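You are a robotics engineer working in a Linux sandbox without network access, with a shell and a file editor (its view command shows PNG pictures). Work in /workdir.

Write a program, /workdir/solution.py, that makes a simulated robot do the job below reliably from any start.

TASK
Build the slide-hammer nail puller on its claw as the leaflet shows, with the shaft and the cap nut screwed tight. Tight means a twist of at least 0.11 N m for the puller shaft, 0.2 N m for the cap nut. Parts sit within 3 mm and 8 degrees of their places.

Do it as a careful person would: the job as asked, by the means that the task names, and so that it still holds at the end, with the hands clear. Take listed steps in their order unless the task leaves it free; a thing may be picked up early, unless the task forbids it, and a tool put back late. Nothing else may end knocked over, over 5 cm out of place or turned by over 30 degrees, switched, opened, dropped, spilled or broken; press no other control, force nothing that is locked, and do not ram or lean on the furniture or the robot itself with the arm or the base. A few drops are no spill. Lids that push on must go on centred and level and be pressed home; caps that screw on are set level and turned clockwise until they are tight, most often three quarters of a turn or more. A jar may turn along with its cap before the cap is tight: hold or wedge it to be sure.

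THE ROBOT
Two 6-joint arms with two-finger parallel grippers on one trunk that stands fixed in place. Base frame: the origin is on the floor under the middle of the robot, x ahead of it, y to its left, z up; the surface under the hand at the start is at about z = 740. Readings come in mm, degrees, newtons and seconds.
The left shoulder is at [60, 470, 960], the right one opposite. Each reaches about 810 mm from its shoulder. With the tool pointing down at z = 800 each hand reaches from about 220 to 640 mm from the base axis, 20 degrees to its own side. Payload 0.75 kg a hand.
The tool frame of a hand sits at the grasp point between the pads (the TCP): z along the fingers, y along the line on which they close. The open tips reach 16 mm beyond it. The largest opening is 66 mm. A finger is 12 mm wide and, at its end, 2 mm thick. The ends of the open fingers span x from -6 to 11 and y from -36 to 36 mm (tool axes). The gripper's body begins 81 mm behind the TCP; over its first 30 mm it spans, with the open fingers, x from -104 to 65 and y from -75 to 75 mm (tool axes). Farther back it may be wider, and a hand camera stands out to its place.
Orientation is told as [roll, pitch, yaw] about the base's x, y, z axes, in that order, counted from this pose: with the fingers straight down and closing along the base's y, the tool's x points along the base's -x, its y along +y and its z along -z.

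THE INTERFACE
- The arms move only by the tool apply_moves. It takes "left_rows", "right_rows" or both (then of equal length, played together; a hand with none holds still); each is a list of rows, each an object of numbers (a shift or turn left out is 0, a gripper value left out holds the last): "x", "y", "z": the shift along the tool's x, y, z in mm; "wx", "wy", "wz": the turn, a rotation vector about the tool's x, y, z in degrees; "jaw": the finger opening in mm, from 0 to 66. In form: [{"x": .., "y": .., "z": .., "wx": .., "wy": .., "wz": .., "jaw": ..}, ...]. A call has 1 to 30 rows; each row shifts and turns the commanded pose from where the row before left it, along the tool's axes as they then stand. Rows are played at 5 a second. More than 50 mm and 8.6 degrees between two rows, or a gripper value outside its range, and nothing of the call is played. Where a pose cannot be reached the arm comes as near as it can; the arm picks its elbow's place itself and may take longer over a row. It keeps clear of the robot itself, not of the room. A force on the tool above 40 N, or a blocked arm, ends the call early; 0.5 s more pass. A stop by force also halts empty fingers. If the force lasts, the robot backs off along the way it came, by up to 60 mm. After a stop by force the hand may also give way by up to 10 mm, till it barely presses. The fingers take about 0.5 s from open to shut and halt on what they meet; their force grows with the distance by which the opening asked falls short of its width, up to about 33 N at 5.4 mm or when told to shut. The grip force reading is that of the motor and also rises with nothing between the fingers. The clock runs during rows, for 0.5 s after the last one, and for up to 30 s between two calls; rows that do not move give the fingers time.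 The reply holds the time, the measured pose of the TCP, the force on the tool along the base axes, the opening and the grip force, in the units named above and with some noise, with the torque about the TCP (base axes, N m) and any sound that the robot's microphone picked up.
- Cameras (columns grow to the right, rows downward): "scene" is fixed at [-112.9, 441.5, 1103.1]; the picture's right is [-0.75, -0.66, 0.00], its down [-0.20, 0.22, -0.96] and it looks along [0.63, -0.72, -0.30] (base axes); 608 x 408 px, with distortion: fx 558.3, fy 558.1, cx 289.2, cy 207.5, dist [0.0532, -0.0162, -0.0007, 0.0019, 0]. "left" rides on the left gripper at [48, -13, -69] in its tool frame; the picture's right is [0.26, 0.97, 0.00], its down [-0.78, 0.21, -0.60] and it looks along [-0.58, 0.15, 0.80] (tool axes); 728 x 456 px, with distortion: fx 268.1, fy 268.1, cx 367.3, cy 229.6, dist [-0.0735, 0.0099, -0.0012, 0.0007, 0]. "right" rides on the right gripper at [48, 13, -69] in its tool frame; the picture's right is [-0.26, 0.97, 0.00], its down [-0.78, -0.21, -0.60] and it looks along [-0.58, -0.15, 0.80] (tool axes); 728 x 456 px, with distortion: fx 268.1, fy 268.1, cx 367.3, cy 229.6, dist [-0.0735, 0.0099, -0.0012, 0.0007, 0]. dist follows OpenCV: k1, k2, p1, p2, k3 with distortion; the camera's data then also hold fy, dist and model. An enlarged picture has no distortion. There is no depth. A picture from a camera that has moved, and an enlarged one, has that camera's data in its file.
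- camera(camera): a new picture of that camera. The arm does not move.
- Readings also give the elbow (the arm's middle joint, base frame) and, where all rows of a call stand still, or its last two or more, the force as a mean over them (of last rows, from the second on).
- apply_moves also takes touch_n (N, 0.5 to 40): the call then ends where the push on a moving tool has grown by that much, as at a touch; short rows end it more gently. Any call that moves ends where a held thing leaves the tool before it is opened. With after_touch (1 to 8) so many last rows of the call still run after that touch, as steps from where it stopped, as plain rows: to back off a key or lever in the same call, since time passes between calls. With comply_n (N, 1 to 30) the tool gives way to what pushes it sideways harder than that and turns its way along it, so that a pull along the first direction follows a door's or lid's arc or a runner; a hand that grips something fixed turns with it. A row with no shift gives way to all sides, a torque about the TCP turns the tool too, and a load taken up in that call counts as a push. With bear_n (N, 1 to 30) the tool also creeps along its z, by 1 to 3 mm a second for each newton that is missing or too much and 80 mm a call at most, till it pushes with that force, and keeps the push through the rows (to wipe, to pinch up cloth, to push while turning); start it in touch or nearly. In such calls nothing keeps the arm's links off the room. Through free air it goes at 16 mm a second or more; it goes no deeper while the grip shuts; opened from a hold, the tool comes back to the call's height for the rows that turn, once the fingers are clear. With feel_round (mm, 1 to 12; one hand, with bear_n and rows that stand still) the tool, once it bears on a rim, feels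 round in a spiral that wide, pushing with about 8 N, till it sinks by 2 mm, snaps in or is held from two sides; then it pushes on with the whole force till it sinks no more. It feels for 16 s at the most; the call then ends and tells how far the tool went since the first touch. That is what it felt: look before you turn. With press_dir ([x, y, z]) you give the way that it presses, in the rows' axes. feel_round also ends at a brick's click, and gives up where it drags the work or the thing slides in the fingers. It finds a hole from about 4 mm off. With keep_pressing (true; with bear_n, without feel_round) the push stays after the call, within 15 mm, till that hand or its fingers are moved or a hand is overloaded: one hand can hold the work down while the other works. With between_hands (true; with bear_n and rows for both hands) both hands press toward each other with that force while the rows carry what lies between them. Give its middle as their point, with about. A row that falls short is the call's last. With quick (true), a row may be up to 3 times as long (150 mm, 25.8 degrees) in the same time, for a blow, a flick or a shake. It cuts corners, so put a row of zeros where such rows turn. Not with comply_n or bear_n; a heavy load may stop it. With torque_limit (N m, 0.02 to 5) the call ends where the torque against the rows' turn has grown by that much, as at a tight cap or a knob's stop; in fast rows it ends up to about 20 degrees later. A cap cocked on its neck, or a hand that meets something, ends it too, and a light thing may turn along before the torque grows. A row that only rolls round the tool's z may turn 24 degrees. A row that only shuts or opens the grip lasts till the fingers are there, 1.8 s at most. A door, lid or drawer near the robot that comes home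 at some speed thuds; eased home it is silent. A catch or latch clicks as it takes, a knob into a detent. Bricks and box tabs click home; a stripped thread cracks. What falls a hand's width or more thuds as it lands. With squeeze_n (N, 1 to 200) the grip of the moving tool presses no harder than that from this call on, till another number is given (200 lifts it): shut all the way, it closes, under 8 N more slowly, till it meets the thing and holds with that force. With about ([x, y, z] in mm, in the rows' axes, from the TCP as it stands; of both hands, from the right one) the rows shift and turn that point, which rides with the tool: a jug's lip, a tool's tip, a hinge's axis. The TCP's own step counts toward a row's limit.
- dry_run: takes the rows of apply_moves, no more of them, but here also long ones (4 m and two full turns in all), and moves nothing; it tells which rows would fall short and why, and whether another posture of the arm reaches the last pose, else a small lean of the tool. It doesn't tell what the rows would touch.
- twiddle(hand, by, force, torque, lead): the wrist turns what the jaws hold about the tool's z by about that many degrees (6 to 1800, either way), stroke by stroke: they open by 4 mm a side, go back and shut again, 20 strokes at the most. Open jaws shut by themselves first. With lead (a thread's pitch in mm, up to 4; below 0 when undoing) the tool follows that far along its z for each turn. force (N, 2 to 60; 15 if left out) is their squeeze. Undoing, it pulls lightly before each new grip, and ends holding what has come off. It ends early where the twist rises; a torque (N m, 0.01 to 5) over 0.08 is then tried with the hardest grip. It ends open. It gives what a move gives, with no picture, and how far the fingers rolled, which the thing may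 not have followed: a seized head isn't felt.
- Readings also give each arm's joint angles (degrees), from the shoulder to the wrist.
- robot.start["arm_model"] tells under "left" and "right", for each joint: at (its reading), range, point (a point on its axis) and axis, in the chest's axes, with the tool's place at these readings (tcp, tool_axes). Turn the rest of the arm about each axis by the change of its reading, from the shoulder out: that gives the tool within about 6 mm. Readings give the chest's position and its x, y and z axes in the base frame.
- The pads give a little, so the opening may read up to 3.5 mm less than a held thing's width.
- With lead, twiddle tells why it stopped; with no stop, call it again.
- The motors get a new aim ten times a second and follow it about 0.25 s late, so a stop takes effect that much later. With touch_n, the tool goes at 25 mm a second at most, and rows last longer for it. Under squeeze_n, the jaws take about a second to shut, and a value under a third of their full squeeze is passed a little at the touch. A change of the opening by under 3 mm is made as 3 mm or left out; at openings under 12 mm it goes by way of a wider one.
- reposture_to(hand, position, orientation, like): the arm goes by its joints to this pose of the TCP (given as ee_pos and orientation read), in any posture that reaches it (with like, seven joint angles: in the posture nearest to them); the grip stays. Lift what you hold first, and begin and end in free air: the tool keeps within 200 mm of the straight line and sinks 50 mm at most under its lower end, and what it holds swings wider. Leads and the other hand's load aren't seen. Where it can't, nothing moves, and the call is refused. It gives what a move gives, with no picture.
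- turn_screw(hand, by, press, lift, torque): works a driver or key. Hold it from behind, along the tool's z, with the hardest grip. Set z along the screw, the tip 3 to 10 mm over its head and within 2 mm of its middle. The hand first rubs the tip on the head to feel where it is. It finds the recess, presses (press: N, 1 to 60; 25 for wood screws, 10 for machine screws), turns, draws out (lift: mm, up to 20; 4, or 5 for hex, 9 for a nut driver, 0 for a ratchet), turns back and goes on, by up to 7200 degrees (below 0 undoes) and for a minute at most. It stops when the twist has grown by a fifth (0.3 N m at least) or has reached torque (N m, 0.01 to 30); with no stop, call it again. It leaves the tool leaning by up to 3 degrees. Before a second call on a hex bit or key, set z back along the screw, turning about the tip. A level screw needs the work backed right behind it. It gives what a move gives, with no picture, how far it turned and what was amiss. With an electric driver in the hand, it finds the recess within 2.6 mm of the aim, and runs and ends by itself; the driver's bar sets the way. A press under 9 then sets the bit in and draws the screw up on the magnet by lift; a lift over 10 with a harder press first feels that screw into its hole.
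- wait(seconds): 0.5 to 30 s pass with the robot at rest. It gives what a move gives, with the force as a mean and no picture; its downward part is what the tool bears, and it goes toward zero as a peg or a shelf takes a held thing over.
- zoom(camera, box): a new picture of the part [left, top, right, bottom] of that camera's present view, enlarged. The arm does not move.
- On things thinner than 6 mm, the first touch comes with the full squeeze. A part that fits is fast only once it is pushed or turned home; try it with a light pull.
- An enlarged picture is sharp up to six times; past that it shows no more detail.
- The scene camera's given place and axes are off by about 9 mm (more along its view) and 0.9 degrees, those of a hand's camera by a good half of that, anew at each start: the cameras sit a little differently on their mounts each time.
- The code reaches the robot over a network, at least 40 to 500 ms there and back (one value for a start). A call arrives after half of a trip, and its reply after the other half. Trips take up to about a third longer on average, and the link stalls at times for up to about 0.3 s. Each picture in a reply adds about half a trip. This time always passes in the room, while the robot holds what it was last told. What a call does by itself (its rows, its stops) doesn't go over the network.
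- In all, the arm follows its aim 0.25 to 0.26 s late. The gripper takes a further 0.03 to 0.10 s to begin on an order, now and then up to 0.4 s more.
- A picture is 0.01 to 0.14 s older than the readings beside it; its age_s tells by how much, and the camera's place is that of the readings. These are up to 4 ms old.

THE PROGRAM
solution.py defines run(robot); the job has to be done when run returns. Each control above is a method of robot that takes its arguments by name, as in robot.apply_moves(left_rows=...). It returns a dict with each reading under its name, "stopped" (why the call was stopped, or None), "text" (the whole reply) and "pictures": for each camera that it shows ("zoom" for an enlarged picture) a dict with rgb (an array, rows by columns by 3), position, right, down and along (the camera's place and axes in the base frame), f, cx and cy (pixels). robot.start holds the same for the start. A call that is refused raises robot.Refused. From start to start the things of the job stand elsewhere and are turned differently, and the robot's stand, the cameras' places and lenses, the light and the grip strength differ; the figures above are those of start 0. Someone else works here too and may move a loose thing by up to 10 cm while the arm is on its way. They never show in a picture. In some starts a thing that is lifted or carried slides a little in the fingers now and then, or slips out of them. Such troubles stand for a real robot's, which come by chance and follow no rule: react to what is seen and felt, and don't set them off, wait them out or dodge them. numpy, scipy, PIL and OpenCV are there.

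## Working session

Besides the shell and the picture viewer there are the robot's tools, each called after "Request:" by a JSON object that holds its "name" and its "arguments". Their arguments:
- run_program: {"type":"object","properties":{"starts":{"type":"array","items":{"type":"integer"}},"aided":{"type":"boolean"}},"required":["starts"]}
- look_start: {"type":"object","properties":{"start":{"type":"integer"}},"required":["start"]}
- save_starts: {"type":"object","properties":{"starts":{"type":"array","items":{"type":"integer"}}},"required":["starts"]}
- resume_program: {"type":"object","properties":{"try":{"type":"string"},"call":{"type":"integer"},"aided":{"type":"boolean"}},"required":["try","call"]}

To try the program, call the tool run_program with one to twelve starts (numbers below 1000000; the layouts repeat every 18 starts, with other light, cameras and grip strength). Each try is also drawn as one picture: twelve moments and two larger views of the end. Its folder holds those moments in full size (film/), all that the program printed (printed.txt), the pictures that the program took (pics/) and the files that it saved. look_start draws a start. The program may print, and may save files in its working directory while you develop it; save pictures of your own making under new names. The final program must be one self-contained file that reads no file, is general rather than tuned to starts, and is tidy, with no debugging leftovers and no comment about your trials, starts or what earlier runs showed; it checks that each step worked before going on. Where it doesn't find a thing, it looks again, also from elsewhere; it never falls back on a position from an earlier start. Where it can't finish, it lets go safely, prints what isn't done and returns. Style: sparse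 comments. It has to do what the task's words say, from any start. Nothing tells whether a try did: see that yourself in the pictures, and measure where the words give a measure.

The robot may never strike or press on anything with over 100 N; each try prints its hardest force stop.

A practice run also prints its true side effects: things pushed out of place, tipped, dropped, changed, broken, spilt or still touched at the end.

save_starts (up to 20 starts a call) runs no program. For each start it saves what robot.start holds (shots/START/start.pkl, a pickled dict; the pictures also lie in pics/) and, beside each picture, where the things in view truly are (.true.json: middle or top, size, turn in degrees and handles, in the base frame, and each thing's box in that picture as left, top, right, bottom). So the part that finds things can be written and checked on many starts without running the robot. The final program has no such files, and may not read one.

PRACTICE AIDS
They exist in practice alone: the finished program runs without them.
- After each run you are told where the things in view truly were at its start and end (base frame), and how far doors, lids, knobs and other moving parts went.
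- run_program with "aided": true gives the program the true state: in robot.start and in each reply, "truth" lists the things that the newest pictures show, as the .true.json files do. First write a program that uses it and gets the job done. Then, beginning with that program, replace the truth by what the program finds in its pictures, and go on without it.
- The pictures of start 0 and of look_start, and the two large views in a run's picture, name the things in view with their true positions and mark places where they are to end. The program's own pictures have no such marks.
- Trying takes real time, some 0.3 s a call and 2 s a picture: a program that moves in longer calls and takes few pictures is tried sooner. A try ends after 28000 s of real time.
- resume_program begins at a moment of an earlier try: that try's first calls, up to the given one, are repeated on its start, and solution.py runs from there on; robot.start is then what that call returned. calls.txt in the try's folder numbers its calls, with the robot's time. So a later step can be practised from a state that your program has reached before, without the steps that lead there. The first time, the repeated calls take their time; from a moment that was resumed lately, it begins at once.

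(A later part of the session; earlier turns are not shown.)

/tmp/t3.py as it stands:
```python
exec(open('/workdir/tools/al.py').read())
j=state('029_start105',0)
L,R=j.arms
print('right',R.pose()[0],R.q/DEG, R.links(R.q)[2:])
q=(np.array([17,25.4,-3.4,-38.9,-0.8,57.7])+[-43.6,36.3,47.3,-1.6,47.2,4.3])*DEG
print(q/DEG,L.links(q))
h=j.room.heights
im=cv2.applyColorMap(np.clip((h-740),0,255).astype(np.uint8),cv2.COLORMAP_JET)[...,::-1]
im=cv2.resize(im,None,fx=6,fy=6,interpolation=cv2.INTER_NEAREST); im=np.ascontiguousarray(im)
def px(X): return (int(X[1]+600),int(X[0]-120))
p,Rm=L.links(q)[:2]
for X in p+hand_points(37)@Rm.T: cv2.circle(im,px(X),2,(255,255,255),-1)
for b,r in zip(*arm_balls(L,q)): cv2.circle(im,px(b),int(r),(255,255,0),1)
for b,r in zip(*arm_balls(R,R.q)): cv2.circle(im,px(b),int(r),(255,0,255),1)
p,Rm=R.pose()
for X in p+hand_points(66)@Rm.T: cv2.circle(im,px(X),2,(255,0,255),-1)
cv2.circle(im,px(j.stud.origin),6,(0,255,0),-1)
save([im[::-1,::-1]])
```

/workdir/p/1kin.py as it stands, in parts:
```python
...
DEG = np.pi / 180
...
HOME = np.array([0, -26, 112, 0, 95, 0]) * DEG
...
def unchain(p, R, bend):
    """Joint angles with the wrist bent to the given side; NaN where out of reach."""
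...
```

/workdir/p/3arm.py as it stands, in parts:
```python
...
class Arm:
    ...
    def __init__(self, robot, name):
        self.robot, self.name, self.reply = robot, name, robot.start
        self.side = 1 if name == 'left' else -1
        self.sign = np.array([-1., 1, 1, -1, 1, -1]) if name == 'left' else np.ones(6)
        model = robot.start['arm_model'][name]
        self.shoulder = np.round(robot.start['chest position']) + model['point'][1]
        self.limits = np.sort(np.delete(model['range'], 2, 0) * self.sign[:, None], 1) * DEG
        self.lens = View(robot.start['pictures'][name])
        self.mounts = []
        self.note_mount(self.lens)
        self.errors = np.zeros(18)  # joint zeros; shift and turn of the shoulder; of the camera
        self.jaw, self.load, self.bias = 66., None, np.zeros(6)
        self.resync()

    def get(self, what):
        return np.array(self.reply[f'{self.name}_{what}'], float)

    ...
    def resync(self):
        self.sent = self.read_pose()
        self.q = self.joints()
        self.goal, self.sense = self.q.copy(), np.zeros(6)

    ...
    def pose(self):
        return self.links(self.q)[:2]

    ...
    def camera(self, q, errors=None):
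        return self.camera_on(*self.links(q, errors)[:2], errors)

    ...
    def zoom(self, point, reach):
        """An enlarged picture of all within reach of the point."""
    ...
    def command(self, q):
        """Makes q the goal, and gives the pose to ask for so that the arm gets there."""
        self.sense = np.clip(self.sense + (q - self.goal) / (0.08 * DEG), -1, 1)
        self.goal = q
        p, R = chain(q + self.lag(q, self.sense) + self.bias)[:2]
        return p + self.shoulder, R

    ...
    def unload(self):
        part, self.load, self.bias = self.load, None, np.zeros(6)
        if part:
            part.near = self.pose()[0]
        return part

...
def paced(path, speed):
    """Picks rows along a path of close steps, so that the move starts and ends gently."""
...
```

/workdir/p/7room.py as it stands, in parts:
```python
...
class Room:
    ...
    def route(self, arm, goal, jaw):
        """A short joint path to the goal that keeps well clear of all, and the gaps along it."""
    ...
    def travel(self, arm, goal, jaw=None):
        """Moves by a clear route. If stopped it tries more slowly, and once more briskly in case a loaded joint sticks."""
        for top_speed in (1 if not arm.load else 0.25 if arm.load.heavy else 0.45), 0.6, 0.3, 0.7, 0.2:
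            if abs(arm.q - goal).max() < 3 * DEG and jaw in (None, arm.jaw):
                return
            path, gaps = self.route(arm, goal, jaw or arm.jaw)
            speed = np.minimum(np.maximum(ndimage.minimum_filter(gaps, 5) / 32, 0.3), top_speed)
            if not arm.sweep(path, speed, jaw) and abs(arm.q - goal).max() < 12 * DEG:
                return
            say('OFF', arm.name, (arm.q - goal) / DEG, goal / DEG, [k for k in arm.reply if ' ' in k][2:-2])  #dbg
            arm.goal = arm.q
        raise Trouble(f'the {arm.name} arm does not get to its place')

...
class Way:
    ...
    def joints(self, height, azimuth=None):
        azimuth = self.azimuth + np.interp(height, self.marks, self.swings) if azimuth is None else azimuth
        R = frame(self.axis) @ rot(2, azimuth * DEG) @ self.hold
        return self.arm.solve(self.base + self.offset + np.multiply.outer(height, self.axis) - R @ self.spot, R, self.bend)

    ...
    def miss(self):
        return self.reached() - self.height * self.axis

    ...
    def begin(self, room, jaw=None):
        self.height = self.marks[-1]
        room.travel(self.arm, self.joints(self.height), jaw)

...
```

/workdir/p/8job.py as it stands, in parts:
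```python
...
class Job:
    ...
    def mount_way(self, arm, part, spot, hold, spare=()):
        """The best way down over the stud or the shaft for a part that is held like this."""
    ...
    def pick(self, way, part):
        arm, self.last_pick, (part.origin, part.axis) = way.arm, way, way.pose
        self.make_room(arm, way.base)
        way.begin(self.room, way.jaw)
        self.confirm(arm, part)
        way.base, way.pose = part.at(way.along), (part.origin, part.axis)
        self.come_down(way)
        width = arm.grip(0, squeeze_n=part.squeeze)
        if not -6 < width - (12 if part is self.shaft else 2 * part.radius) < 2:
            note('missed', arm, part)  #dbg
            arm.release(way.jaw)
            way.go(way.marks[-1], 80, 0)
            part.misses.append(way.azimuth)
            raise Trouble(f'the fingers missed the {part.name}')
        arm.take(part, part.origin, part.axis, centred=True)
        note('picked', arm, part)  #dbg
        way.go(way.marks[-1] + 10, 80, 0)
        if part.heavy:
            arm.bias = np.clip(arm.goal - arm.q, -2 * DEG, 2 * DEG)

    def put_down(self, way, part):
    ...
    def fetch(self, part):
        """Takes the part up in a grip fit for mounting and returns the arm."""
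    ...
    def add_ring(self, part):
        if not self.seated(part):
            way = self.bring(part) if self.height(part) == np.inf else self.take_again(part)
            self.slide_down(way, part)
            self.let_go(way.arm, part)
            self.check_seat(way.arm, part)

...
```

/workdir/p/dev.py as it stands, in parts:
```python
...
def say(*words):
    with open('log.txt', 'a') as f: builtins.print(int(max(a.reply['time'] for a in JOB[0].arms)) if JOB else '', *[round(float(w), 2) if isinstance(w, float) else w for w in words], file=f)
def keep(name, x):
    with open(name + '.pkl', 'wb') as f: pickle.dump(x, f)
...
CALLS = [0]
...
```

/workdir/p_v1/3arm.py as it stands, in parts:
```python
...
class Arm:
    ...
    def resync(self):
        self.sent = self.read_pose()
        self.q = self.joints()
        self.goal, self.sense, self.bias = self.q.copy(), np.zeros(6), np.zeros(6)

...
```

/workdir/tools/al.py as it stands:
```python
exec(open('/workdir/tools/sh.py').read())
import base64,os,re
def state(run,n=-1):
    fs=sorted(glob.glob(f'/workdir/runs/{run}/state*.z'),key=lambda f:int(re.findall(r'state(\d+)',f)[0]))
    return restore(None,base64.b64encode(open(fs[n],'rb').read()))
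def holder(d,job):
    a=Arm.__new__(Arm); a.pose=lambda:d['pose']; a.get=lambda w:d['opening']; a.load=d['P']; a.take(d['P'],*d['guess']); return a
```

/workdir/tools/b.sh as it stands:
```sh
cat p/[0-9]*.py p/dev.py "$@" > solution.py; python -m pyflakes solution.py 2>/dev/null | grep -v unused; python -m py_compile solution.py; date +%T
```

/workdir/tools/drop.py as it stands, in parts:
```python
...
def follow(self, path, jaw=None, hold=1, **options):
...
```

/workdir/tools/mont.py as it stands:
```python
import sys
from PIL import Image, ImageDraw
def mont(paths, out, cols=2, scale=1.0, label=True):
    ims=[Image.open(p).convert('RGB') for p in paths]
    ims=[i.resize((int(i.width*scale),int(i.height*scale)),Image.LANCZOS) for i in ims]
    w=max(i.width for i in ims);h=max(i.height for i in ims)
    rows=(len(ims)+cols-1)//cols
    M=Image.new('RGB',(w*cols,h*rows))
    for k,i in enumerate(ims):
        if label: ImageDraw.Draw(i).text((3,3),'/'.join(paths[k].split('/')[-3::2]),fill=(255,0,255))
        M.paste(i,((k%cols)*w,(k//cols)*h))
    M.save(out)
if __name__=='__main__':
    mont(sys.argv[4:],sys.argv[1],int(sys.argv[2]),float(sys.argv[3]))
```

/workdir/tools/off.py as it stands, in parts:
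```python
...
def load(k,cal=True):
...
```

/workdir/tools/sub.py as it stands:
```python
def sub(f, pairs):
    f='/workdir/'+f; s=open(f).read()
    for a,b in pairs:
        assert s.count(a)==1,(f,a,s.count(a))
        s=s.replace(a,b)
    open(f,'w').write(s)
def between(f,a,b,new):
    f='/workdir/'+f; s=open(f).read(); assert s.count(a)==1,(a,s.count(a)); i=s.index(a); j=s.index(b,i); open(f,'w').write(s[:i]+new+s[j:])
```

View /workdir/runs/029_start105/film.png

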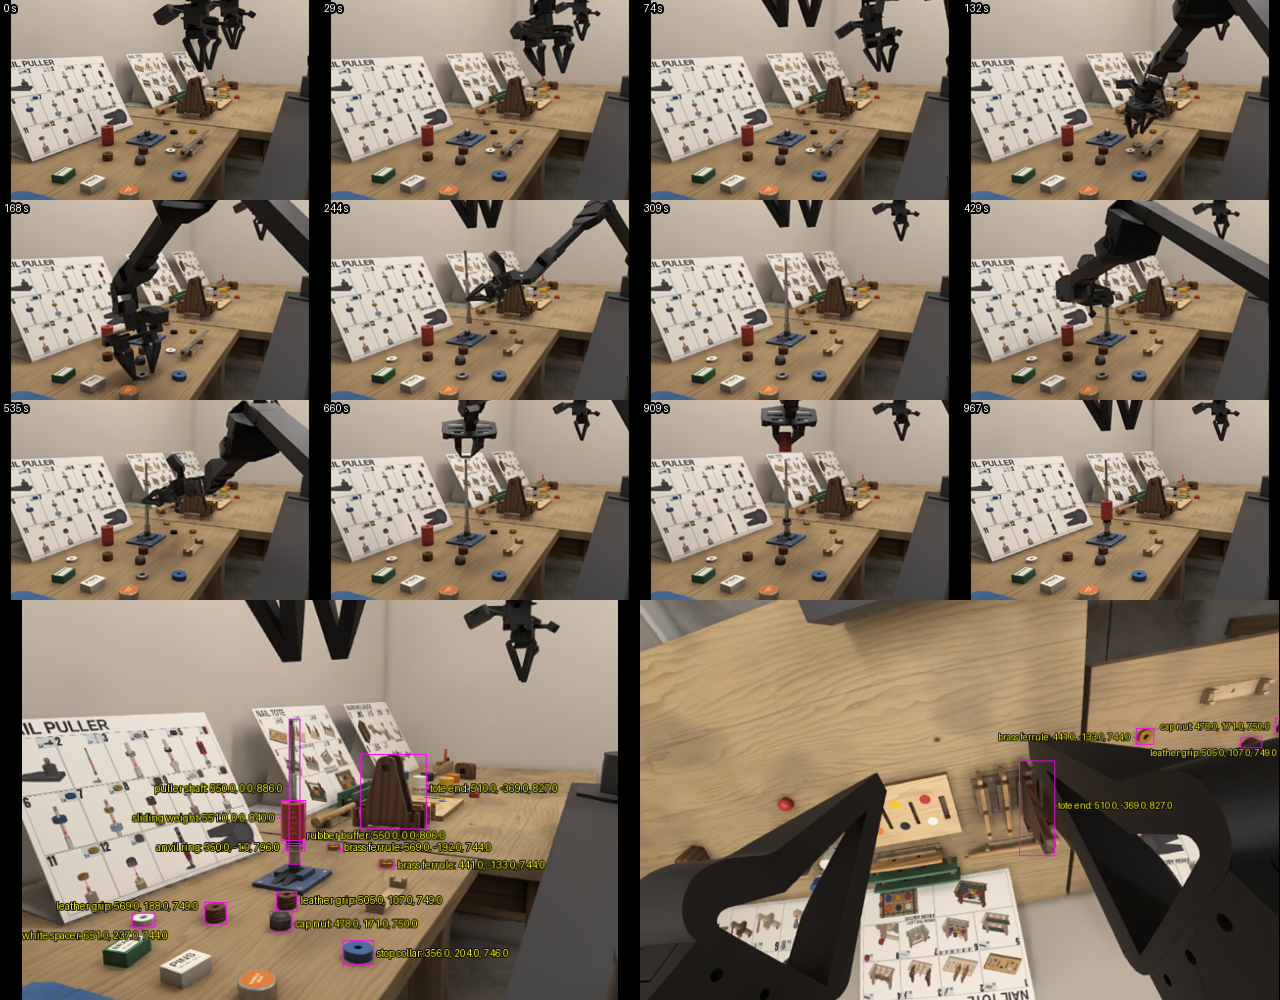

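```bash
cd /workdir; python - <<'E'
import base64
s=base64.b64encode(open('/workdir/runs/028_start105/state437.z','rb').read()).decode()
open('/tmp/x.py','w').write(f'''STATE = {s!r}
N=[0]
def hook(arm):
    say('H', arm.name, 'q', arm.q/DEG, 'goal', arm.goal/DEG, 'sentq', unchain(arm.sent[0]-arm.shoulder, arm.sent[1], np.sign(arm.goal[4]))/DEG, 'F', arm.get('wrist_force'), arm.get('wrist_torque')*100)
    if arm.reply['stopped'] or CALLS[0]<3: say(arm.reply['text'])
    if arm.reply['stopped']:
        keep('scene', arm.robot.camera(camera='scene')['pictures']['scene']['rgb'][:2,:2]); arm.robot.zoom(camera='scene', box=[60,0,460,300]); arm.robot.camera(camera='right'); arm.robot.camera(camera='left')
        raise KeyError
def rest_of(job):
    part = job.parts[3]
    job.add_ring(part)
''')
E
sh tools/b.sh /tmp/x.py
```

```text
14:23:44
```

Request:
{"name": "resume_program", "arguments": {"try": "028_start105", "call": 437}}

```text
start 105: the program ran to its end; ended at 836 s after 17 calls; force stops 0; side effects: np weight is still touched; np weight does not stay where it was left; picture: runs/030_start105/film.png
truly, at the start (base frame, mm): anvil ring middle [439.0, 15.0, 744.0], turned -80.0 degrees; rubber buffer middle [499.0, -99.0, 745.0], turned 156.0 degrees; sliding weight middle [642.0, 89.0, 769.0], turned -8.0 degrees; stop collar middle [356.0, 204.0, 746.0], turned -68.0 degrees; brass ferrule middle [441.0, -133.0, 744.0], turned -146.0 degrees; leather grip middle [569.0, 188.0, 749.0], turned -88.0 degrees; white spacer middle [438.0, 68.0, 744.0], turned 55.0 degrees; leather grip middle [505.0, 107.0, 749.0], turned 35.0 degrees; brass ferrule middle [569.0, -192.0, 744.0], turned -61.0 degrees; puller shaft middle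 [386.0, -11.0, 760.0], turned 180.0 degrees; cap nut middle [478.0, 171.0, 750.0], turned 87.0 degrees; wax middle [415.0, 325.0, 749.0], turned -78.0 degrees; tote end middle [510.0, -327.0, 827.0], turned -90.0 degrees; puller claw middle [550.0, 19.0, 765.0], turned -90.0 degrees; pins middle [505.0, 325.0, 749.0], turned -95.0 degrees; tote end middle [510.0, -369.0, 827.0], turned -90.0 degrees
truly, at the end (base frame, mm): anvil ring middle [550.0, 0.0, 797.0], turned -12.0 degrees; rubber buffer middle [550.0, 0.0, 806.0], turned 121.0 degrees; sliding weight middle [631.0, 83.0, 813.0], turned -18.0 degrees; stop collar middle [356.0, 204.0, 746.0], turned -68.0 degrees; brass ferrule middle [441.0, -133.0, 744.0], turned -146.0 degrees; leather grip middle [569.0, 188.0, 749.0], turned -88.0 degrees; white spacer middle [651.0, 237.0, 744.0], turned -178.0 degrees; leather grip middle [505.0, 107.0, 749.0], turned 35.0 degrees; brass ferrule middle [569.0, -192.0, 744.0], turned -61.0 degrees; puller shaft middle [550.0, 0.0, 886.0], turned 42.0 degrees; cap nut middle [478.0, 171.0, 750.0], turned 87.0 degrees; puller claw middle [550.0, 19.0, 765.0], turned -90.0 degrees; nail puller leaflet middle [802.0, 72.0, 873.0], turned -97.0 degrees; brads middle [595.0, 320.0, 749.0], turned -81.0 degrees; pins middle [505.0, 325.0, 749.0], turned -95.0 degrees; wax middle [415.0, 325.0, 749.0], turned -78.0 degrees
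```

```bash
cd /workdir; cut -c1-330 runs/030_start105/log.txt | grep -v '^right_\|^chest\|^$' | head -90; ls runs/030_start105/pics; python /tmp/t3.py >/dev/null; python tools/mont.py /tmp/b.png 2 1 runs/030_start105/pics/*[mt].png 2>&1 | tail -1
```

```text
813 H right q [  0.6 -25.2 112.6   0.1  94.9   0.3] goal [  0. -26. 112.   0.  95.   0.] sentq [ -0.1 -25.7 112.4  -0.   95.    0.3] F [3.1 0.5 1.6] [ 5. -6.  9.]
813 time: 813.7
left_ee_pos: [443.6, 115.6, 1043.0]
left_orientation: [3.5, -61.5, -35.1]
left_wrist_force: [-0.2, 0.5, -0.1]
left_wrist_torque: [0.0, -0.01, 0.06]
left_opening: 66.0
left_grasp_force: 0.1
left_joint angles: [48.5, 3.2, 0.0, 109.9, -67.5, 16.6, 73.1]
left_elbow: [109.9, 412.9, 1256.0]
right joints allow a turn about the tool's z of: [170.0, -170.0]
817 H left q [-25.3  60.8  49.1 -48.1  43.   73.3] goal [-25.   60.1  48.4 -48.4  43.1  73.2] sentq [-24.9  60.2  48.  -48.4  43.1  73.4] F [-7.4  3.2  2. ] [ 0. -2.  6.]
817 time: 817.6
left_ee_pos: [631.1, 88.5, 815.9]
left_orientation: [1.3, -47.3, -70.7]
left_wrist_force: [-7.4, 3.2, 2.0]
left_wrist_torque: [0.0, -0.02, 0.06]
left_opening: 58.0
left_grasp_force: 0.1
left_joint angles: [25.2, 60.9, 0.0, 49.0, 48.0, 43.1, -73.3]
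left_elbow: [323.0, 345.9, 1053.9]
left joints allow a turn about the tool's z of: [100.0, -250.0]
817 confirm 0 sliding weight share 0.66 moved [ 1.8 -0.5 -0.5] lean [ 0. -0. -0.]
819 H left q [-25.2  62.9  47.8 -48.3  42.5  73.6] goal [-25.   62.1  47.2 -49.   42.6  74.1] sentq [-24.9  62.2  46.8 -49.1  42.3  74.4] F [-8.2  3.6  1.5] [ 4.  7. -6.]
819   way 41.5 [ -5.3   0.9 -14.6] [0. 0. 0.] [-8.2  3.6  1.5] 58.0
821 H left q [-25.2  64.2  45.3 -47.4  43.2  72.5] goal [-24.9  63.8  44.2 -48.   43.6  72.7] sentq [-24.8  63.9  43.8 -48.   43.2  73. ] F [-7.4  2.6  1.5] [ 5.  3. -4.]
821   way 27.8 [-1.  -0.5 -1.3] [ 4.8 -0.8 11.6] [-7.4  2.6  1.5] 58.0
822 H left q [-25.8  63.4  50.1 -49.2  35.8  71.4] goal [-26.   62.3  49.9 -49.4  35.9  71.4] sentq [-26.1  60.7  50.2 -49.4  35.6  71. ] F [10.  -4.1 -3.7] [ 3.  3. -5.]
822   way 14.0 [ 3.2  3.7 -2.4] [ 5.6 -0.4 12.7] [10.  -4.1 -3.7] 58.0
823 H left q [-26.7  62.4  52.  -49.1  33.5  70.3] goal [-26.8  61.5  51.9 -49.7  33.5  70.7] sentq [-26.9  59.9  52.2 -49.8  33.1  70.3] F [ 8.  -2.6 -3.3] [-2.  3. -8.]
823   way 10.5 [ 0.  -0.1  1. ] [ 2.8 -3.7 14.6] [ 8.  -2.6 -3.3] 58.0
825 H left q [-26.9  62.1  53.7 -50.   31.2  70.2] goal [-27.1  61.3  53.1 -50.1  31.5  70.2] sentq [-27.2  59.7  53.4 -50.1  31.1  69.8] F [ 9.3 -3.9 -4.2] [-3.  6. -2.]
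825   way 7.0 [ 0.1  1.  -0.2] [ 2.8 -3.6 14.2] [ 9.3 -3.9 -4.2] 58.0
826 H left q [-27.3  62.   54.6 -50.1  29.5  69.5] goal [-27.5  61.2  54.  -50.2  29.5  69.4] sentq [-27.7  59.6  54.4 -50.2  29.2  69. ] F [ 4.9 -2.  -3.4] [ 0.  4. -9.]
826   way 3.5 [-0.2  0.5  0.3] [ 2.7 -4.2 14.3] [ 4.9 -2.  -3.4] 58.0
827 H left q [-27.7  62.   55.2 -50.   27.6  68.5] goal [-27.9  61.1  54.9 -50.3  27.7  68.5] sentq [-28.1  59.6  55.2 -50.3  27.3  68.1] F [ 7.8 -4.  -4.5] [ 2.  2. -9.]
827   way 0.0 [0.5 0.1 1. ] [ 2.8 -4.5 14.1] [ 7.8 -4.  -4.5] 58.0
829 H left q [-27.8  61.9  55.4 -50.4  27.7  68.7] goal [-27.9  61.1  54.9 -50.3  27.7  68.5] sentq [-28.1  59.6  55.2 -50.3  27.3  68.1] F [ 7.  -3.1  0.3] [ 9. -3.  1.]
829 picked sliding weight left F [ 7.  -3.1  0.3] T [0.09, -0.03, 0.01] o 36.9  []
831 H left q [-25.5  62.   44.6 -43.7  46.5  67.8] goal [-25.3  59.8  44.3 -44.9  45.8  68.2] sentq [-25.2  58.2  43.9 -44.5  45.8  67.8] F [ 0.7 -0.5 -8. ] [-7. -6.  3.]
831   way 65.3 [ -6.6  -2.1 -17.7] [ 2.5 -4.6 14.1] [ 0.7 -0.5 -8. ] 36.8
831 mount sliding weight left 288.0 [ 0.  0. 11. 11. 26.] 1 25.9
833 left arm stopped stopped in row 6 (left hand): the arm was blocked; the commanded pose is now the measured one [631.5  86.8 825.4]
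833 H left q [-26.9  61.5  44.6 -39.2  46.2  59.6] goal [-26.9  61.5  44.6 -39.2  46.2  59.6] sentq [-26.9  61.5  44.7 -39.3  46.1  59.7] F [ 1.5 -0.8 -2.3] [ 9.  8. -4.]
833 time: 833.4
left_ee_pos: [627.4, 79.8, 821.9]
left_orientation: [-2.7, -43.2, -64.7]
left_wrist_force: [1.5, -0.8, -2.3]
left_wrist_torque: [0.09, 0.08, -0.04]
left_opening: 36.8
left_grasp_force: 22.8
left_joint angles: [26.9, 61.6, 0.0, 44.4, 39.2, 46.2, -59.6]
left_elbow: [321.1, 338.0, 1050.1]
left joints allow a turn about the tool's z of: [110.0, -230.0]
stops so far: 1
stopped in row 6 (left hand): the arm was blocked; the commanded pose is now the measured one
833 Traceback (most recent call last):
  File "solution.py", line 1832, in run
    try: (rest_of if STATE else Job.run)(JOB[0]); after(JOB[0])
         ~~~~~~~~~~~~~~~~~~~~~~~~~~~~~~~^^^^^^^^
  File "solution.py", line 1849, in rest_of
    job.add_ring(part)
    ~~~~~~~~~~~~^^^^^^
  File "solution.py", line 1691, in add_ring
    way = self.bring(part) if self.height(part) == np.inf else self.take_again(part)
          ~~~~~~~~~~^^^^^^
  File "solution.py", line 1560, in bring
    way.begin(self.room)
    ~~~~~~~~~^^^^^^^^^^^
  File "solution.py", line 1036, in begin
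    room.travel(self.arm, self.joints(self.height), jaw)
    ~~~~~~~~~~~^^^^^^^^^^^^^^^^^^^^^^^^^^^^^^^^^^^^^^^^^
  File "solution.py", line 951, in travel
    if not arm.sweep(path, speed, jaw) and abs(arm.q - goal).max() < 12 * DEG:
           ~~~~~~~~~^^^^^^^^^^^^^^^^^^
  File "solution.py", line 317, in sweep
    amiss = amiss or self.follow(paced(path[first:last + 1], speed[first:last + 1]), jaw, hold)
                     ~~~~~~~~~~~^^^^^^^^^^^^^^^^^^^^^^^^^^^^^^^^^^^^^^^^^^^^^^^^^^^^^^^^^^^^^^^
  File "solution.py", line 282, in follow
    amiss = self.heed(self.robot.apply_moves(**{self.name + '_rows': rows[i:i + 30]}, **options))
  File "solution.py", line 297, in heed
    hook(self)  #dbg
    ~~~~^^^^^^
  File "solution.py", line 1846, in hook
    raise KeyError
KeyError
833 END
484_zoom.json
484_zoom.png
487_zoom.json
487_zoom.png
498_scene.json
498_scene.png
499_zoom.json
499_zoom.png
500_right.json
500_right.png
501_left.json
501_left.png
```

```bash
cd /workdir; python - <<'E'
import base64
s=base64.b64encode(open('/workdir/runs/028_start105/state437.z','rb').read()).decode()
open('/tmp/x.py','w').write(f'''STATE = {s!r}
def show(arm,tag):
    say(tag, 'q', arm.q/DEG, 'lead', (unchain(arm.sent[0]-arm.shoulder, arm.sent[1], np.sign(arm.goal[4]))-arm.q)/DEG, 'F', arm.get('wrist_force'), arm.pose()[0], arm.reply['stopped'])
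def rest_of(job):
    part = job.parts[3]
    arm = job.fetch(part)
    way = job.mount_way(arm, part, part.spot, part.hold)
    path, gaps = job.room.route(arm, way.joints(way.marks[-1]), 0)
    say(path[::4]/DEG, gaps[::4])
    arm.bias[:] = 0
    show(arm,'start')
    for k in range(14):
        arm.follow([arm.goal - np.eye(6)[1]*0.6*DEG], hold=0); show(arm,k)
        if arm.reply['stopped']: break
    for k in range(6):
        arm.follow([arm.goal + np.array([0,-1.5,3,0,-1,0])*DEG], hold=0); show(arm,k)
''')
E
sh tools/b.sh /tmp/x.py
```

```text
14:25:50
```

Request:
{"name": "resume_program", "arguments": {"try": "028_start105", "call": 437}}

```text
start 105: the program ran to its end; ended at 853 s after 32 calls; force stops 0; side effects: np weight is still touched; picture: runs/031_start105/film.png
truly, at the start (base frame, mm): anvil ring middle [439.0, 15.0, 744.0], turned -80.0 degrees; rubber buffer middle [499.0, -99.0, 745.0], turned 156.0 degrees; sliding weight middle [642.0, 89.0, 769.0], turned -8.0 degrees; stop collar middle [356.0, 204.0, 746.0], turned -68.0 degrees; brass ferrule middle [441.0, -133.0, 744.0], turned -146.0 degrees; leather grip middle [569.0, 188.0, 749.0], turned -88.0 degrees; white spacer middle [438.0, 68.0, 744.0], turned 55.0 degrees; leather grip middle [505.0, 107.0, 749.0], turned 35.0 degrees; brass ferrule middle [569.0, -192.0, 744.0], turned -61.0 degrees; puller shaft middle [386.0, -11.0, 760.0], turned 180.0 degrees; cap nut middle [478.0, 171.0, 750.0], turned 87.0 degrees; wax middle [415.0, 325.0, 749.0], turned -78.0 degrees; tote end middle [510.0, -327.0, 827.0], turned -90.0 degrees; puller claw middle [550.0, 19.0, 765.0], turned -90.0 degrees; pins middle [505.0, 325.0, 749.0], turned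 -95.0 degrees; tote end middle [510.0, -369.0, 827.0], turned -90.0 degrees
truly, at the end (base frame, mm): anvil ring middle [550.0, 0.0, 797.0], turned -12.0 degrees; rubber buffer middle [550.0, 0.0, 806.0], turned 121.0 degrees; sliding weight middle [622.0, 110.0, 903.0], turned -17.0 degrees; stop collar middle [356.0, 204.0, 746.0], turned -68.0 degrees; brass ferrule middle [441.0, -133.0, 744.0], turned -146.0 degrees; leather grip middle [569.0, 188.0, 749.0], turned -88.0 degrees; white spacer middle [651.0, 237.0, 744.0], turned -178.0 degrees; leather grip middle [505.0, 107.0, 749.0], turned 35.0 degrees; brass ferrule middle [569.0, -192.0, 744.0], turned -61.0 degrees; puller shaft middle [550.0, 0.0, 886.0], turned 42.0 degrees; cap nut middle [478.0, 171.0, 750.0], turned 87.0 degrees; nail puller leaflet middle [802.0, 72.0, 873.0], turned -97.0 degrees; puller claw middle [550.0, 19.0, 765.0], turned -90.0 degrees; brads middle [595.0, 320.0, 749.0], turned -81.0 degrees; pins middle [505.0, 325.0, 749.0], turned -95.0 degrees; wax middle [415.0, 325.0, 749.0], turned -78.0 degrees
```

```bash
cd /workdir; cut -c1-230 runs/031_start105/log.txt | tail -45
```

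```text
817 confirm 0 sliding weight share 0.66 moved [ 1.8 -0.5 -0.5] lean [ 0. -0. -0.]
819   way 41.5 [ -5.4   0.9 -14.4] [0. 0. 0.] [-8.2  3.5  1.5] 58.0
821   way 27.8 [-1.  -0.6 -3.1] [ 4.9 -0.8 11.5] [-8.7  3.2  1.6] 58.0
822   way 14.0 [ 3.1  3.7 -1.3] [ 5.8 -0.3 14. ] [ 9.8 -3.8 -3.8] 58.0
823   way 10.5 [0.4 0.2 0.8] [ 3.  -3.7 15. ] [ 9.8 -3.7 -3.3] 58.0
825   way 7.0 [ 0.4  0.8 -0.1] [ 2.7 -3.8 14.7] [ 9.4 -3.9 -4.2] 58.0
826   way 3.5 [0.2 1.1 0.3] [ 2.5 -4.3 14.7] [ 8.2 -4.2 -4.5] 58.0
827   way 0.0 [-0.1  0.1  0.7] [ 2.4 -4.9 14.6] [ 7.8 -3.  -4.2] 58.0
829 picked sliding weight left F [ 2.7 -0.4  0.5] T [-0.06, -0.06, 0.04] o 36.8  []
831   way 65.3 [ -6.7  -2.  -16.9] [ 2.4 -5.  14.6] [ 0.7 -0.5 -8. ] 36.8
831 [[-25.4  59.8  44.2 -44.8  45.9  68. ]
 [-27.2  56.1  44.  -38.5  46.7  58.6]
 [-29.1  52.3  43.8 -32.3  47.5  49.2]
 [-30.9  48.6  43.6 -26.   48.3  39.7]
 [-32.8  44.9  43.4 -19.7  49.1  30.3]
 [-34.6  41.1  43.2 -13.4  49.9  20.9]
 [-36.   38.3  43.1  -8.7  50.5  13.8]
 [-40.3  37.2  45.   -4.6  49.1   8.3]] [43.9 65.9 52.4 61.1 61.  52.7 57.2 32.7]
831 start q [-25.5  61.8  45.  -43.8  46.3  67.8] lead [ 0.3 -3.6 -1.2 -0.6 -0.5 -0.2] F [ 0.7 -0.5 -8. ] [636.7  93.1 826.8] None
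832 0 q [-25.5  61.1  44.9 -43.7  46.2  67.7] lead [ 0.3 -3.5 -1.1 -0.8 -0.3 -0.1] F [ 4.6 -2.3 -7.4] [638.8  92.7 835.3] None
833 1 q [-25.5  60.7  44.9 -43.8  46.4  67.8] lead [ 0.2 -3.7 -1.1 -0.7 -0.6 -0.2] F [ 1.5 -1.4 -7.7] [639.1  92.3 840.5] None
834 2 q [-25.5  60.   44.8 -43.8  45.9  67.8] lead [ 0.2 -3.6 -1.  -0.7 -0.1 -0.1] F [ 5.  -2.1 -8.1] [642.3  92.  849.4] None
835 3 q [-25.5  59.3  44.8 -43.8  46.   67.8] lead [ 0.2 -3.5 -1.  -0.6 -0.2 -0.2] F [ 8.2 -3.6 -7.2] [643.4  91.5 857.9] None
836 4 q [-25.5  58.5  44.9 -43.9  46.   67.8] lead [ 0.2 -3.3 -1.1 -0.6 -0.2 -0.2] F [ 9.8 -4.6 -7.3] [644.3  91.2 866.6] None
837 5 q [-25.5  58.2  44.8 -43.9  46.   67.8] lead [ 0.2 -3.6 -1.  -0.5 -0.2 -0.1] F [ 5.5 -2.4 -6.3] [644.9  90.6 871.4] None
838 6 q [-25.5  57.5  44.8 -43.9  46.   67.7] lead [ 0.2 -3.5 -1.  -0.6 -0.2 -0.1] F [ 7.8 -3.6 -7.3] [646.   90.5 879.2] None
839 7 q [-25.5  57.2  44.9 -43.6  46.1  67.6] lead [ 0.2 -3.8 -1.1 -0.8 -0.2  0.1] F [ 2.1 -1.6 -7.4] [645.9  90.7 882.3] None
840 8 q [-25.4  56.3  44.7 -43.7  46.1  67.5] lead [ 0.2 -3.5 -0.9 -0.8 -0.3  0.1] F [ 8.3 -4.8 -6.6] [647.7  90.1 895. ] None
841 9 q [-25.4  55.5  44.7 -43.7  46.1  67.5] lead [ 0.2 -3.3 -0.9 -0.7 -0.3  0.1] F [12.2 -5.6 -6.1] [648.4  89.7 904. ] None
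843 10 q [-25.4  55.   44.8 -43.6  46.1  67.5] lead [ 0.2 -3.4 -1.  -0.8 -0.2  0.1] F [ 8.8 -5.2 -7.3] [648.7  89.9 908.8] None
844 11 q [-25.4  54.4  44.8 -44.   46.2  67.9] lead [ 0.2 -3.4 -1.  -0.5 -0.3 -0.3] F [ 9.1 -4.9 -6.3] [648.7  89.1 917.4] None
845 12 q [-25.4  54.1  44.8 -43.8  46.2  67.5] lead [ 0.2 -3.6 -1.  -0.6 -0.4  0.1] F [ 8.1 -4.3 -6.3] [648.9  89.1 920.9] None
846 13 q [-25.4  53.2  44.7 -43.9  46.2  67.6] lead [ 0.2 -3.3 -0.9 -0.6 -0.3  0. ] F [ 9.8 -4.5 -7.5] [650.   89.1 932.8] None
847 0 q [-25.4  51.6  48.6 -43.9  44.7  68.1] lead [ 0.2 -3.2 -1.1 -0.5 -0.2 -0.5] F [ 6.5 -2.6 -6.1] [645.   93.8 925.2] None
848 1 q [-25.4  50.3  51.4 -44.2  43.8  68.2] lead [ 0.1 -3.4 -0.8 -0.2 -0.3 -0.6] F [11.  -5.4 -6.1] [640.7  97.4 922.3] None
849 2 q [-25.4  48.8  54.2 -44.   42.8  68. ] lead [ 0.2 -3.4 -0.7 -0.5 -0.3 -0.4] F [11.4 -5.7 -5. ] [636.4 101.6 920.5] None
850 3 q [-25.4  47.2  57.5 -44.1  41.7  68.1] lead [ 0.1 -3.2 -0.9 -0.3 -0.2 -0.4] F [11.3 -5.1 -6.6] [631.  106.4 917.5] None
852 4 q [-25.4  45.7  60.5 -44.3  40.6  68.1] lead [ 0.2 -3.2 -0.9 -0.1 -0.1 -0.5] F [10.6 -6.1 -6.1] [625.3 110.5 915.2] None
853 5 q [-25.4  44.2  63.2 -44.2  39.7  68.1] lead [ 0.1 -3.2 -0.6 -0.3 -0.2 -0.5] F [10.1 -4.5 -6.9] [620.2 115.3 913.1] None
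853 END
```

```bash
cd /workdir; python - <<'E'
import base64
s=base64.b64encode(open('/workdir/runs/028_start105/state437.z','rb').read()).decode()
open('/tmp/x.py','w').write(f'''STATE = {s!r}
def show(arm,tag):
    say(tag, 'q', arm.q/DEG, 'lead', (unchain(arm.sent[0]-arm.shoulder, arm.sent[1], np.sign(arm.goal[4]))-arm.q)/DEG, 'F', arm.get('wrist_force'), arm.pose()[0], arm.reply['stopped'])
def rest_of(job):
    part = job.parts[3]
    arm = job.fetch(part)
    way = job.mount_way(arm, part, part.spot, part.hold)
    path, gaps = job.room.route(arm, way.joints(way.marks[-1]), 0)
    rows = paced(path, np.full(len(path), 0.25))
    show(arm,arm.bias/DEG)
    for k in range(9):
        arm.follow(rows[k:k+1], hold=0); show(arm,k)
        if arm.reply['stopped']: break
    arm.follow(rows[:9][::-1], hold=0); show(arm,'back')
    arm.follow(rows[:12], hold=0); show(arm,'whole')
''')
E
sh tools/b.sh /tmp/x.py
```

```text
14:28:06
```

Request:
{"name": "resume_program", "arguments": {"try": "028_start105", "call": 437}}

```text
start 105: the program ran to its end; ended at 848 s after 24 calls; force stops 0; side effects: np weight is still touched; picture: runs/032_start105/film.png
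truly, at the start (base frame, mm): anvil ring middle [439.0, 15.0, 744.0], turned -80.0 degrees; rubber buffer middle [499.0, -99.0, 745.0], turned 156.0 degrees; sliding weight middle [642.0, 89.0, 769.0], turned -8.0 degrees; stop collar middle [356.0, 204.0, 746.0], turned -68.0 degrees; brass ferrule middle [441.0, -133.0, 744.0], turned -146.0 degrees; leather grip middle [569.0, 188.0, 749.0], turned -88.0 degrees; white spacer middle [438.0, 68.0, 744.0], turned 55.0 degrees; leather grip middle [505.0, 107.0, 749.0], turned 35.0 degrees; brass ferrule middle [569.0, -192.0, 744.0], turned -61.0 degrees; puller shaft middle [386.0, -11.0, 760.0], turned 180.0 degrees; cap nut middle [478.0, 171.0, 750.0], turned 87.0 degrees; wax middle [415.0, 325.0, 749.0], turned -78.0 degrees; tote end middle [510.0, -327.0, 827.0], turned -90.0 degrees; puller claw middle [550.0, 19.0, 765.0], turned -90.0 degrees; pins middle [505.0, 325.0, 749.0], turned -95.0 degrees; tote end middle [510.0, -369.0, 827.0], turned -90.0 degrees
truly, at the end (base frame, mm): anvil ring middle [550.0, 0.0, 797.0], turned -12.0 degrees; rubber buffer middle [550.0, 0.0, 806.0], turned 121.0 degrees; sliding weight middle [610.0, 83.0, 772.0], turned -17.0 degrees; stop collar middle [356.0, 204.0, 746.0], turned -68.0 degrees; brass ferrule middle [441.0, -133.0, 744.0], turned -146.0 degrees; leather grip middle [569.0, 188.0, 749.0], turned -88.0 degrees; white spacer middle [651.0, 237.0, 744.0], turned -178.0 degrees; leather grip middle [505.0, 107.0, 749.0], turned 35.0 degrees; brass ferrule middle [569.0, -192.0, 744.0], turned -61.0 degrees; puller shaft middle [550.0, 0.0, 886.0], turned 42.0 degrees; cap nut middle [478.0, 171.0, 750.0], turned 87.0 degrees; puller claw middle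 [550.0, 19.0, 765.0], turned -90.0 degrees; nail puller leaflet middle [802.0, 72.0, 873.0], turned -97.0 degrees; brads middle [595.0, 320.0, 749.0], turned -81.0 degrees; pins middle [505.0, 325.0, 749.0], turned -95.0 degrees; wax middle [415.0, 325.0, 749.0], turned -78.0 degrees
```

```bash
cd /workdir; cut -c1-230 runs/032_start105/log.txt | tail -16
```

```text
830 picked sliding weight left F [0.  0.7 2.1] T [-0.01, -0.09, -0.07] o 36.9  []
832   way 65.3 [ -6.3  -2.  -17.3] [ 1.7 -5.1 14.1] [ 0.9 -0.9 -7.7] 36.9
832 [ 0.1 -2.  -0.3 -1.1 -0.6  0.4] q [-25.5  61.8  45.  -44.   46.2  67.9] lead [ 0.2 -3.9 -0.7 -0.7 -0.6  0. ] F [ 0.9 -0.9 -7.7] [637.   93.2 826.3] None
833 0 q [-25.5  61.4  44.8 -43.9  45.8  67. ] lead [-0.2 -5.9 -0.8 -1.  -0.6  0.1] F [ 13.6  -5.6 -12.6] [639.9  92.9 833. ] None
834 1 q [-25.8  61.4  44.8 -43.   45.6  65.1] lead [-0.4 -6.9 -0.8 -0.3 -0.3 -0.5] F [ 21.   -9.4 -15.9] [639.2  91.9 832. ] None
835 2 q [-26.3  61.3  44.8 -41.2  45.9  62.5] lead [-0.3 -7.8 -0.8 -0.4 -0.4 -0.4] F [ 29.9 -13.6 -18.1] [635.3  89.7 829.3] None
837 3 q [-26.4  61.4  45.1 -39.4  45.9  60.6] lead [-0.7 -8.9 -1.2 -0.5 -0.2 -1. ] F [ 7.9 -3.2 -5.3] [633.6  92.2 823.5] None
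838 4 q [-27.   61.3  45.3 -38.4  45.8  58.6] lead [-0.6 -9.8 -1.5  0.2  0.1 -1.5] F [12.1 -5.9 -7.4] [630.4  89.  821.4] None
839 5 q [-27.5  60.6  45.4 -35.9  46.3  55. ] lead [ -0.6 -10.1  -1.6  -0.7  -0.3  -0.4] F [ 0.9  0.5 -7.9] [627.8  88.4 824.9] None
840 6 q [-27.9  59.5  45.3 -34.6  46.6  52.9] lead [-0.6 -9.9 -1.5 -0.3 -0.3 -0.8] F [ 0.8 -0.9 -6.7] [627.1  84.7 837.2] None
841 7 q [-28.4  58.6  45.2 -33.1  46.8  50.4] lead [-0.6 -9.9 -1.5 -0.3 -0.4 -0.8] F [ 5.3 -1.6 -6.5] [626.   81.9 846. ] None
842 8 q [-28.8  57.9  45.1 -31.6  47.3  48. ] lead [ -0.7 -10.2  -1.4  -0.1  -0.6  -0.7] F [ 0.7 -0.3 -7.2] [624.4  80.3 852.2] None
845 back q [-25.3  64.9  46.  -44.   45.1  67.5] lead [-0.1 -7.7 -1.1 -1.3 -0.3  0.3] F [-2.5  0.6 -3. ] [630.9 100.2 785.1] None
848 left arm stopped stopped in row 10 (left hand): the arm was blocked; the commanded pose is now the measured one [612.3  85.7 786.4]
848 whole q [-28.7  63.6  45.1 -32.6  47.1  49.8] lead [-0. -0.  0. -0. -0.  0.] F [-2.2  1.  -3.4] [612.3  85.7 786.4] stopped in row 10 (left hand): the arm was blocked; the commanded pose is now the measured one
848 END
```

```bash
cd /workdir; cat > /tmp/e.py <<'E'
exec(open('tools/sub.py').read())
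sub('p/7room.py',[
("""        \"\"\"Moves by a clear route. If stopped it tries more slowly, and once more briskly in case a loaded joint sticks.\"\"\"
        for top_speed in (1 if not arm.load else 0.25 if arm.load.heavy else 0.45), 0.6, 0.3, 0.7, 0.2:
""","""        for top_speed in np.array([1, 0.5, 0.3, 0.2]) * (1 if not arm.load else 0.22 if arm.load.heavy else 0.45):
"""),
])
sub('p/3arm.py',[
("self.jaw, self.load, self.bias = 66., None, np.zeros(6)","self.jaw, self.load, self.sag = 66., None, np.zeros(6)"),
("self.goal, self.sense = self.q.copy(), np.zeros(6)","self.goal, self.sense, self.bias = self.q.copy(), np.zeros(6), np.zeros(6)"),
("""        self.goal = q
""","""        self.bias += np.clip(self.sag - self.bias, -0.12 * DEG, 0.12 * DEG)  # a jerk locks a joint that is near its limit
        self.goal = q
"""),
("part, self.load, self.bias = self.load, None, np.zeros(6)","part, self.load, self.sag, self.bias = self.load, None, np.zeros(6), np.zeros(6)"),
])
sub('p/8job.py',[("arm.bias = np.clip(","arm.sag = np.clip(")])
E
python /tmp/e.py
python - <<'E'
import base64
s=base64.b64encode(open('/workdir/runs/028_start105/state437.z','rb').read()).decode()
open('/tmp/x.py','w').write(f'''STATE = {s!r}
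def show(arm,tag):
    say(tag, 'q', arm.q/DEG, 'lead', (unchain(arm.sent[0]-arm.shoulder, arm.sent[1], np.sign(arm.goal[4]))-arm.q)/DEG, 'F', arm.get('wrist_force'), arm.pose()[0], arm.reply['stopped'])
def rest_of(job):
    part = job.parts[3]
    for a in job.arms: a.sag = np.zeros(6)
    for k in range(4):
        arm = job.fetch(part)
        way = job.mount_way(arm, part, part.spot, part.hold)
        show(arm, arm.sag/DEG)
        way.begin(job.room); show(arm, way.miss())
        job.put_down(job.last_pick, part)
        job.room.travel(arm, HOME)
''')
E
sh tools/b.sh /tmp/x.py
```

```text
14:31:02
```

Request:
{"name": "resume_program", "arguments": {"try": "028_start105", "call": 437}}

```text
start 105: the program ran to its end; ended at 1041 s after 113 calls; force stops 0; side effects: none; picture: runs/033_start105/film.png
truly, at the start (base frame, mm): anvil ring middle [439.0, 15.0, 744.0], turned -80.0 degrees; rubber buffer middle [499.0, -99.0, 745.0], turned 156.0 degrees; sliding weight middle [642.0, 89.0, 769.0], turned -8.0 degrees; stop collar middle [356.0, 204.0, 746.0], turned -68.0 degrees; brass ferrule middle [441.0, -133.0, 744.0], turned -146.0 degrees; leather grip middle [569.0, 188.0, 749.0], turned -88.0 degrees; white spacer middle [438.0, 68.0, 744.0], turned 55.0 degrees; leather grip middle [505.0, 107.0, 749.0], turned 35.0 degrees; brass ferrule middle [569.0, -192.0, 744.0], turned -61.0 degrees; puller shaft middle [386.0, -11.0, 760.0], turned 180.0 degrees; cap nut middle [478.0, 171.0, 750.0], turned 87.0 degrees; wax middle [415.0, 325.0, 749.0], turned -78.0 degrees; tote end middle [510.0, -327.0, 827.0], turned -90.0 degrees; puller claw middle [550.0, 19.0, 765.0], turned -90.0 degrees; pins middle [505.0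, 325.0, 749.0], turned -95.0 degrees; tote end middle [510.0, -369.0, 827.0], turned -90.0 degrees
truly, at the end (base frame, mm): anvil ring middle [550.0, 0.0, 797.0], turned -12.0 degrees; rubber buffer middle [550.0, 0.0, 806.0], turned 121.0 degrees; sliding weight middle [650.0, 89.0, 769.0], turned -4.0 degrees; stop collar middle [356.0, 204.0, 746.0], turned -68.0 degrees; brass ferrule middle [441.0, -133.0, 744.0], turned -146.0 degrees; leather grip middle [569.0, 188.0, 749.0], turned -88.0 degrees; white spacer middle [651.0, 237.0, 744.0], turned -178.0 degrees; leather grip middle [505.0, 107.0, 749.0], turned 35.0 degrees; brass ferrule middle [569.0, -192.0, 744.0], turned -61.0 degrees; puller shaft middle [550.0, 0.0, 886.0], turned 42.0 degrees; cap nut middle [478.0, 171.0, 750.0], turned 87.0 degrees; tote end middle [510.0, -369.0, 827.0], turned -90.0 degrees; wax middle [415.0, 325.0, 749.0], turned -78.0 degrees; tote end middle [510.0, -327.0, 827.0], turned -90.0 degrees; cross divider middle [510.0, -453.0, 770.0], turned -90.0 degrees; cross divider middle [510.0, -411.0, 770.0], turned -90.0 degrees
truly, parts that move: blue card box inner wall turns from 90 (shut) to 0 (open) degrees: 0 at the start, 0 to 0 on the way, 0 at the end; blue card box right front ear turns from 90 (shut) to 0 (open) degrees: -0 at the start, -0 to -0 on the way, -0 at the end; blue card box front wall turns from 90 (shut) to 0 (open) degrees: -0 at the start, -0 to -0 on the way, -0 at the end; blue card box right back ear turns from 90 (shut) to 0 (open) degrees: 0 at the start, 0 to 0 on the way, 0 at the end
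```

```bash
cd /workdir; grep -v '   way [0-9]\{1,2\}\.[05] ' runs/033_start105/log.txt | cut -c1-200 | tail -60
```

```text
817 confirm 0 sliding weight share 0.66 moved [ 1.8 -0.5 -0.5] lean [ 0. -0. -0.]
821   way 27.8 [-1.1 -1.  -1.9] [ 4.8 -0.8 11.4] [-7.3  3.5  3.3] 58.0
829 picked sliding weight left F [ 7.5 -3.5 -0.8] T [-0.1, 0.06, -0.02] o 36.8  []
831   way 65.3 [ -7.1  -2.  -18.4] [ 2.1 -4.6 13.3] [-0.1 -1.  -8.2] 36.8
831 [ 0.2 -2.  -0.9 -0.7 -0.3 -0.3] q [-25.5  61.8  45.4 -44.4  46.   68.7] lead [ 0.3 -3.6 -1.2 -0.3 -0.3 -0.7] F [-0.1 -1.  -8.2] [636.3  93.2 825.2] None
840 [-0.4  1.3  0.1] q [-43.4  35.9  47.6  -2.   47.1   3.7] lead [-0.2 -3.  -1.2  0.1 -0.4 -0.1] F [ 8.9 -8.3 -1.9] [ 549.8    9.7 1071.8] None
852   way 27.8 [ 3.5 -3.8  8.2] [-2.4 -1.1 -3.7] [-0.7  0.5 -1. ] 36.8
860   way -1.8 [ 0.4 -0.4  2.6] [-4.7 -3.2 -2.5] [ 2.6 -1.6 -4.6] 36.8
861   way -3.8 [ 0.7 -0.   4. ] [-4.9 -2.9 -2.5] [-3.2  0.6  0.7] 36.8
864   way 55.3 [-11.1   2.5 -19.4] [-5.3 -2.9 -2.5] [ 4.  -3.1 -2.9] 57.9
864 confirm 1 sliding weight share 0.68 moved [-0.4  0.5 -0.3] lean [0. 0. 0.]
874 confirm 2 sliding weight share 0.67 moved [-0.2  0.3  0.2] lean [-0. -0. -0.]
878   way 27.8 [ 0.9 -1.7  0.1] [ 3.1 -6.1 14.1] [-7.5  4.2  2.3] 57.9
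885   way -1.4 [-0.4  0.6  0.6] [ 1.9 -4.7 13.5] [ 5.  -2.  -0.8] 57.9
886 picked sliding weight left F [ 4.1 -0.6 -0.4] T [0.01, 0.19, -0.13] o 37.1  []
889   way 65.3 [ -7.7  -1.4 -19.2] [ 2.1 -5.  13.5] [ 0.7 -0.2 -7.3] 37.1
889 [ 0.1 -1.8 -1.3 -0.7 -0.2 -0.2] q [-25.5  61.5  45.9 -44.3  45.9  68.6] lead [ 0.3 -3.4 -1.7 -0.4 -0.2 -0.6] F [ 0.7 -0.2 -7.3] [635.7  94.5 824.4] None
898 [1.3 1.4 0.5] q [-43.3  36.2  47.3  -2.   47.1   4. ] lead [-0.3 -3.2 -0.9 -0.  -0.6 -0.2] F [ 8.2 -8.3 -0.8] [ 551.3    9.8 1071.3] None
910   way 27.8 [ 1.9 -2.1  5.7] [-3.4 -0.5 -4.1] [-5.6  2.5 -1.8] 37.1
918   way -2.0 [ 1.7 -0.5  3. ] [-5.3 -2.8 -3.1] [ 1.5  0.4 -3.4] 37.1
921   way 55.3 [-10.7   3.  -18.2] [-6.3 -2.6 -3.1] [ 6.1 -2.8 -3.4] 58.0
921 confirm 3 sliding weight share 0.67 moved [-0.5 -0.3  0.2] lean [-0. -0. -0.]
931 confirm 4 sliding weight share 0.67 moved [ 0.2  0.2 -0.1] lean [-0. -0. -0.]
934   way 27.8 [-1.2  1.9 -4.2] [ 2.5 -1.9 10. ] [-6.6  2.9  2.1] 58.0
942 picked sliding weight left F [-5.1  2.9  2.9] T [0.09, 0.07, 0.0] o 37.8  []
945   way 65.3 [ -1.1   6.1 -19.3] [ 5.9 -1.  13.6] [-0.3  0.6 -8.2] 37.8
945 [-0.3 -2.  -0.8 -0.7 -0.5 -0.1] q [-28.1  55.8  57.3 -38.3  29.1  53.8] lead [-0.4 -3.7 -1.2 -0.3 -0.5 -0.5] F [-0.3  0.6 -8.2] [642.9 100.9 824.4] None
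954 [-2.8 -1.6  0.1] q [-43.8  36.5  46.8  -1.6  47.5   3.8] lead [-0.2 -3.1 -0.8 -0.3 -0.8 -0. ] F [ 9.7 -7.5 -3.6] [ 548.1    5.7 1071.1] None
966   way 27.8 [ 4.5 -2.   8.4] [ 0.9  3.  -3.6] [-1.9  0.2 -2.1] 37.8
973   way -2.0 [ 2.7 -0.7  2.3] [ 0.5  3.6 -7.1] [ 1.9 -1.8  0. ] 37.8
977   way 55.3 [ -3.9  10.6 -21.8] [-1.2  4.  -7.1] [ 7.9 -3.1 -2.4] 57.9
977 confirm 5 sliding weight share 0.67 moved [ 2.   0.2 -0.2] lean [ 0. -0.  0.]
977 ROUTE left 14.44 [ 14.4 198.2] 1 7
986 confirm 6 sliding weight share 0.63 moved [ 0.2 -0.5 -0.3] lean [-0. -0. -0.]
990   way 27.8 [-0.   1.7 -3.1] [ 2.1 -4.5 10.5] [-8.   4.3  3.1] 57.9
998   way -2.4 [-1.2  0.9 -2.2] [ 1.6 -5.9 13.6] [-2.6  1.9  1.8] 57.9
999 picked sliding weight left F [0.5 0.7 3.6] T [0.1, 0.02, -0.11] o 36.7  []
1001   way 65.3 [ -6.9  -1.2 -19.4] [ 2.3 -6.4 13.6] [-0.5 -0.9 -8.6] 36.7
1001 [ 0.  -1.9 -1.1 -1.3 -0.5  0.4] q [-27.   59.6  49.8 -40.7  38.   60.5] lead [ 0.2 -3.5 -1.5 -0.9 -0.5  0. ] F [-0.5 -0.9 -8.6] [642.4  92.9 823.7] None
1010 [ 0.4 -1.4  0.9] q [-43.6  36.5  47.4  -1.9  46.9   4.5] lead [-0.1 -3.5 -0.1 -0.7 -1.  -0. ] F [ 8.5 -8.4 -2.4] [ 549.9    7.1 1066.8] None
1022   way 27.8 [ 3.1 -1.1  5.5] [-2.   0.9 -4. ] [-4.1  1.7 -1.8] 36.7
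1030   way -1.5 [ 0.7 -1.   3.2] [-5.4 -2.4 -4. ] [ 1.7 -0.8 -3.3] 36.7
1031   way -3.5 [ 0.3 -0.6  4.1] [-5.8 -1.8 -4. ] [-0.7  0.3  0.3] 36.7
1035   way 55.3 [-12.5   2.3 -22.9] [-6.  -1.5 -4. ] [ 2.8 -1.5 -3.4] 57.7
1035 confirm 7 sliding weight share 0.61 moved [1.4 0.  0.2] lean [0. 0. 0.]
1035 ROUTE left 9.74 [  9.7 198.2] 1 19
1040 END
```

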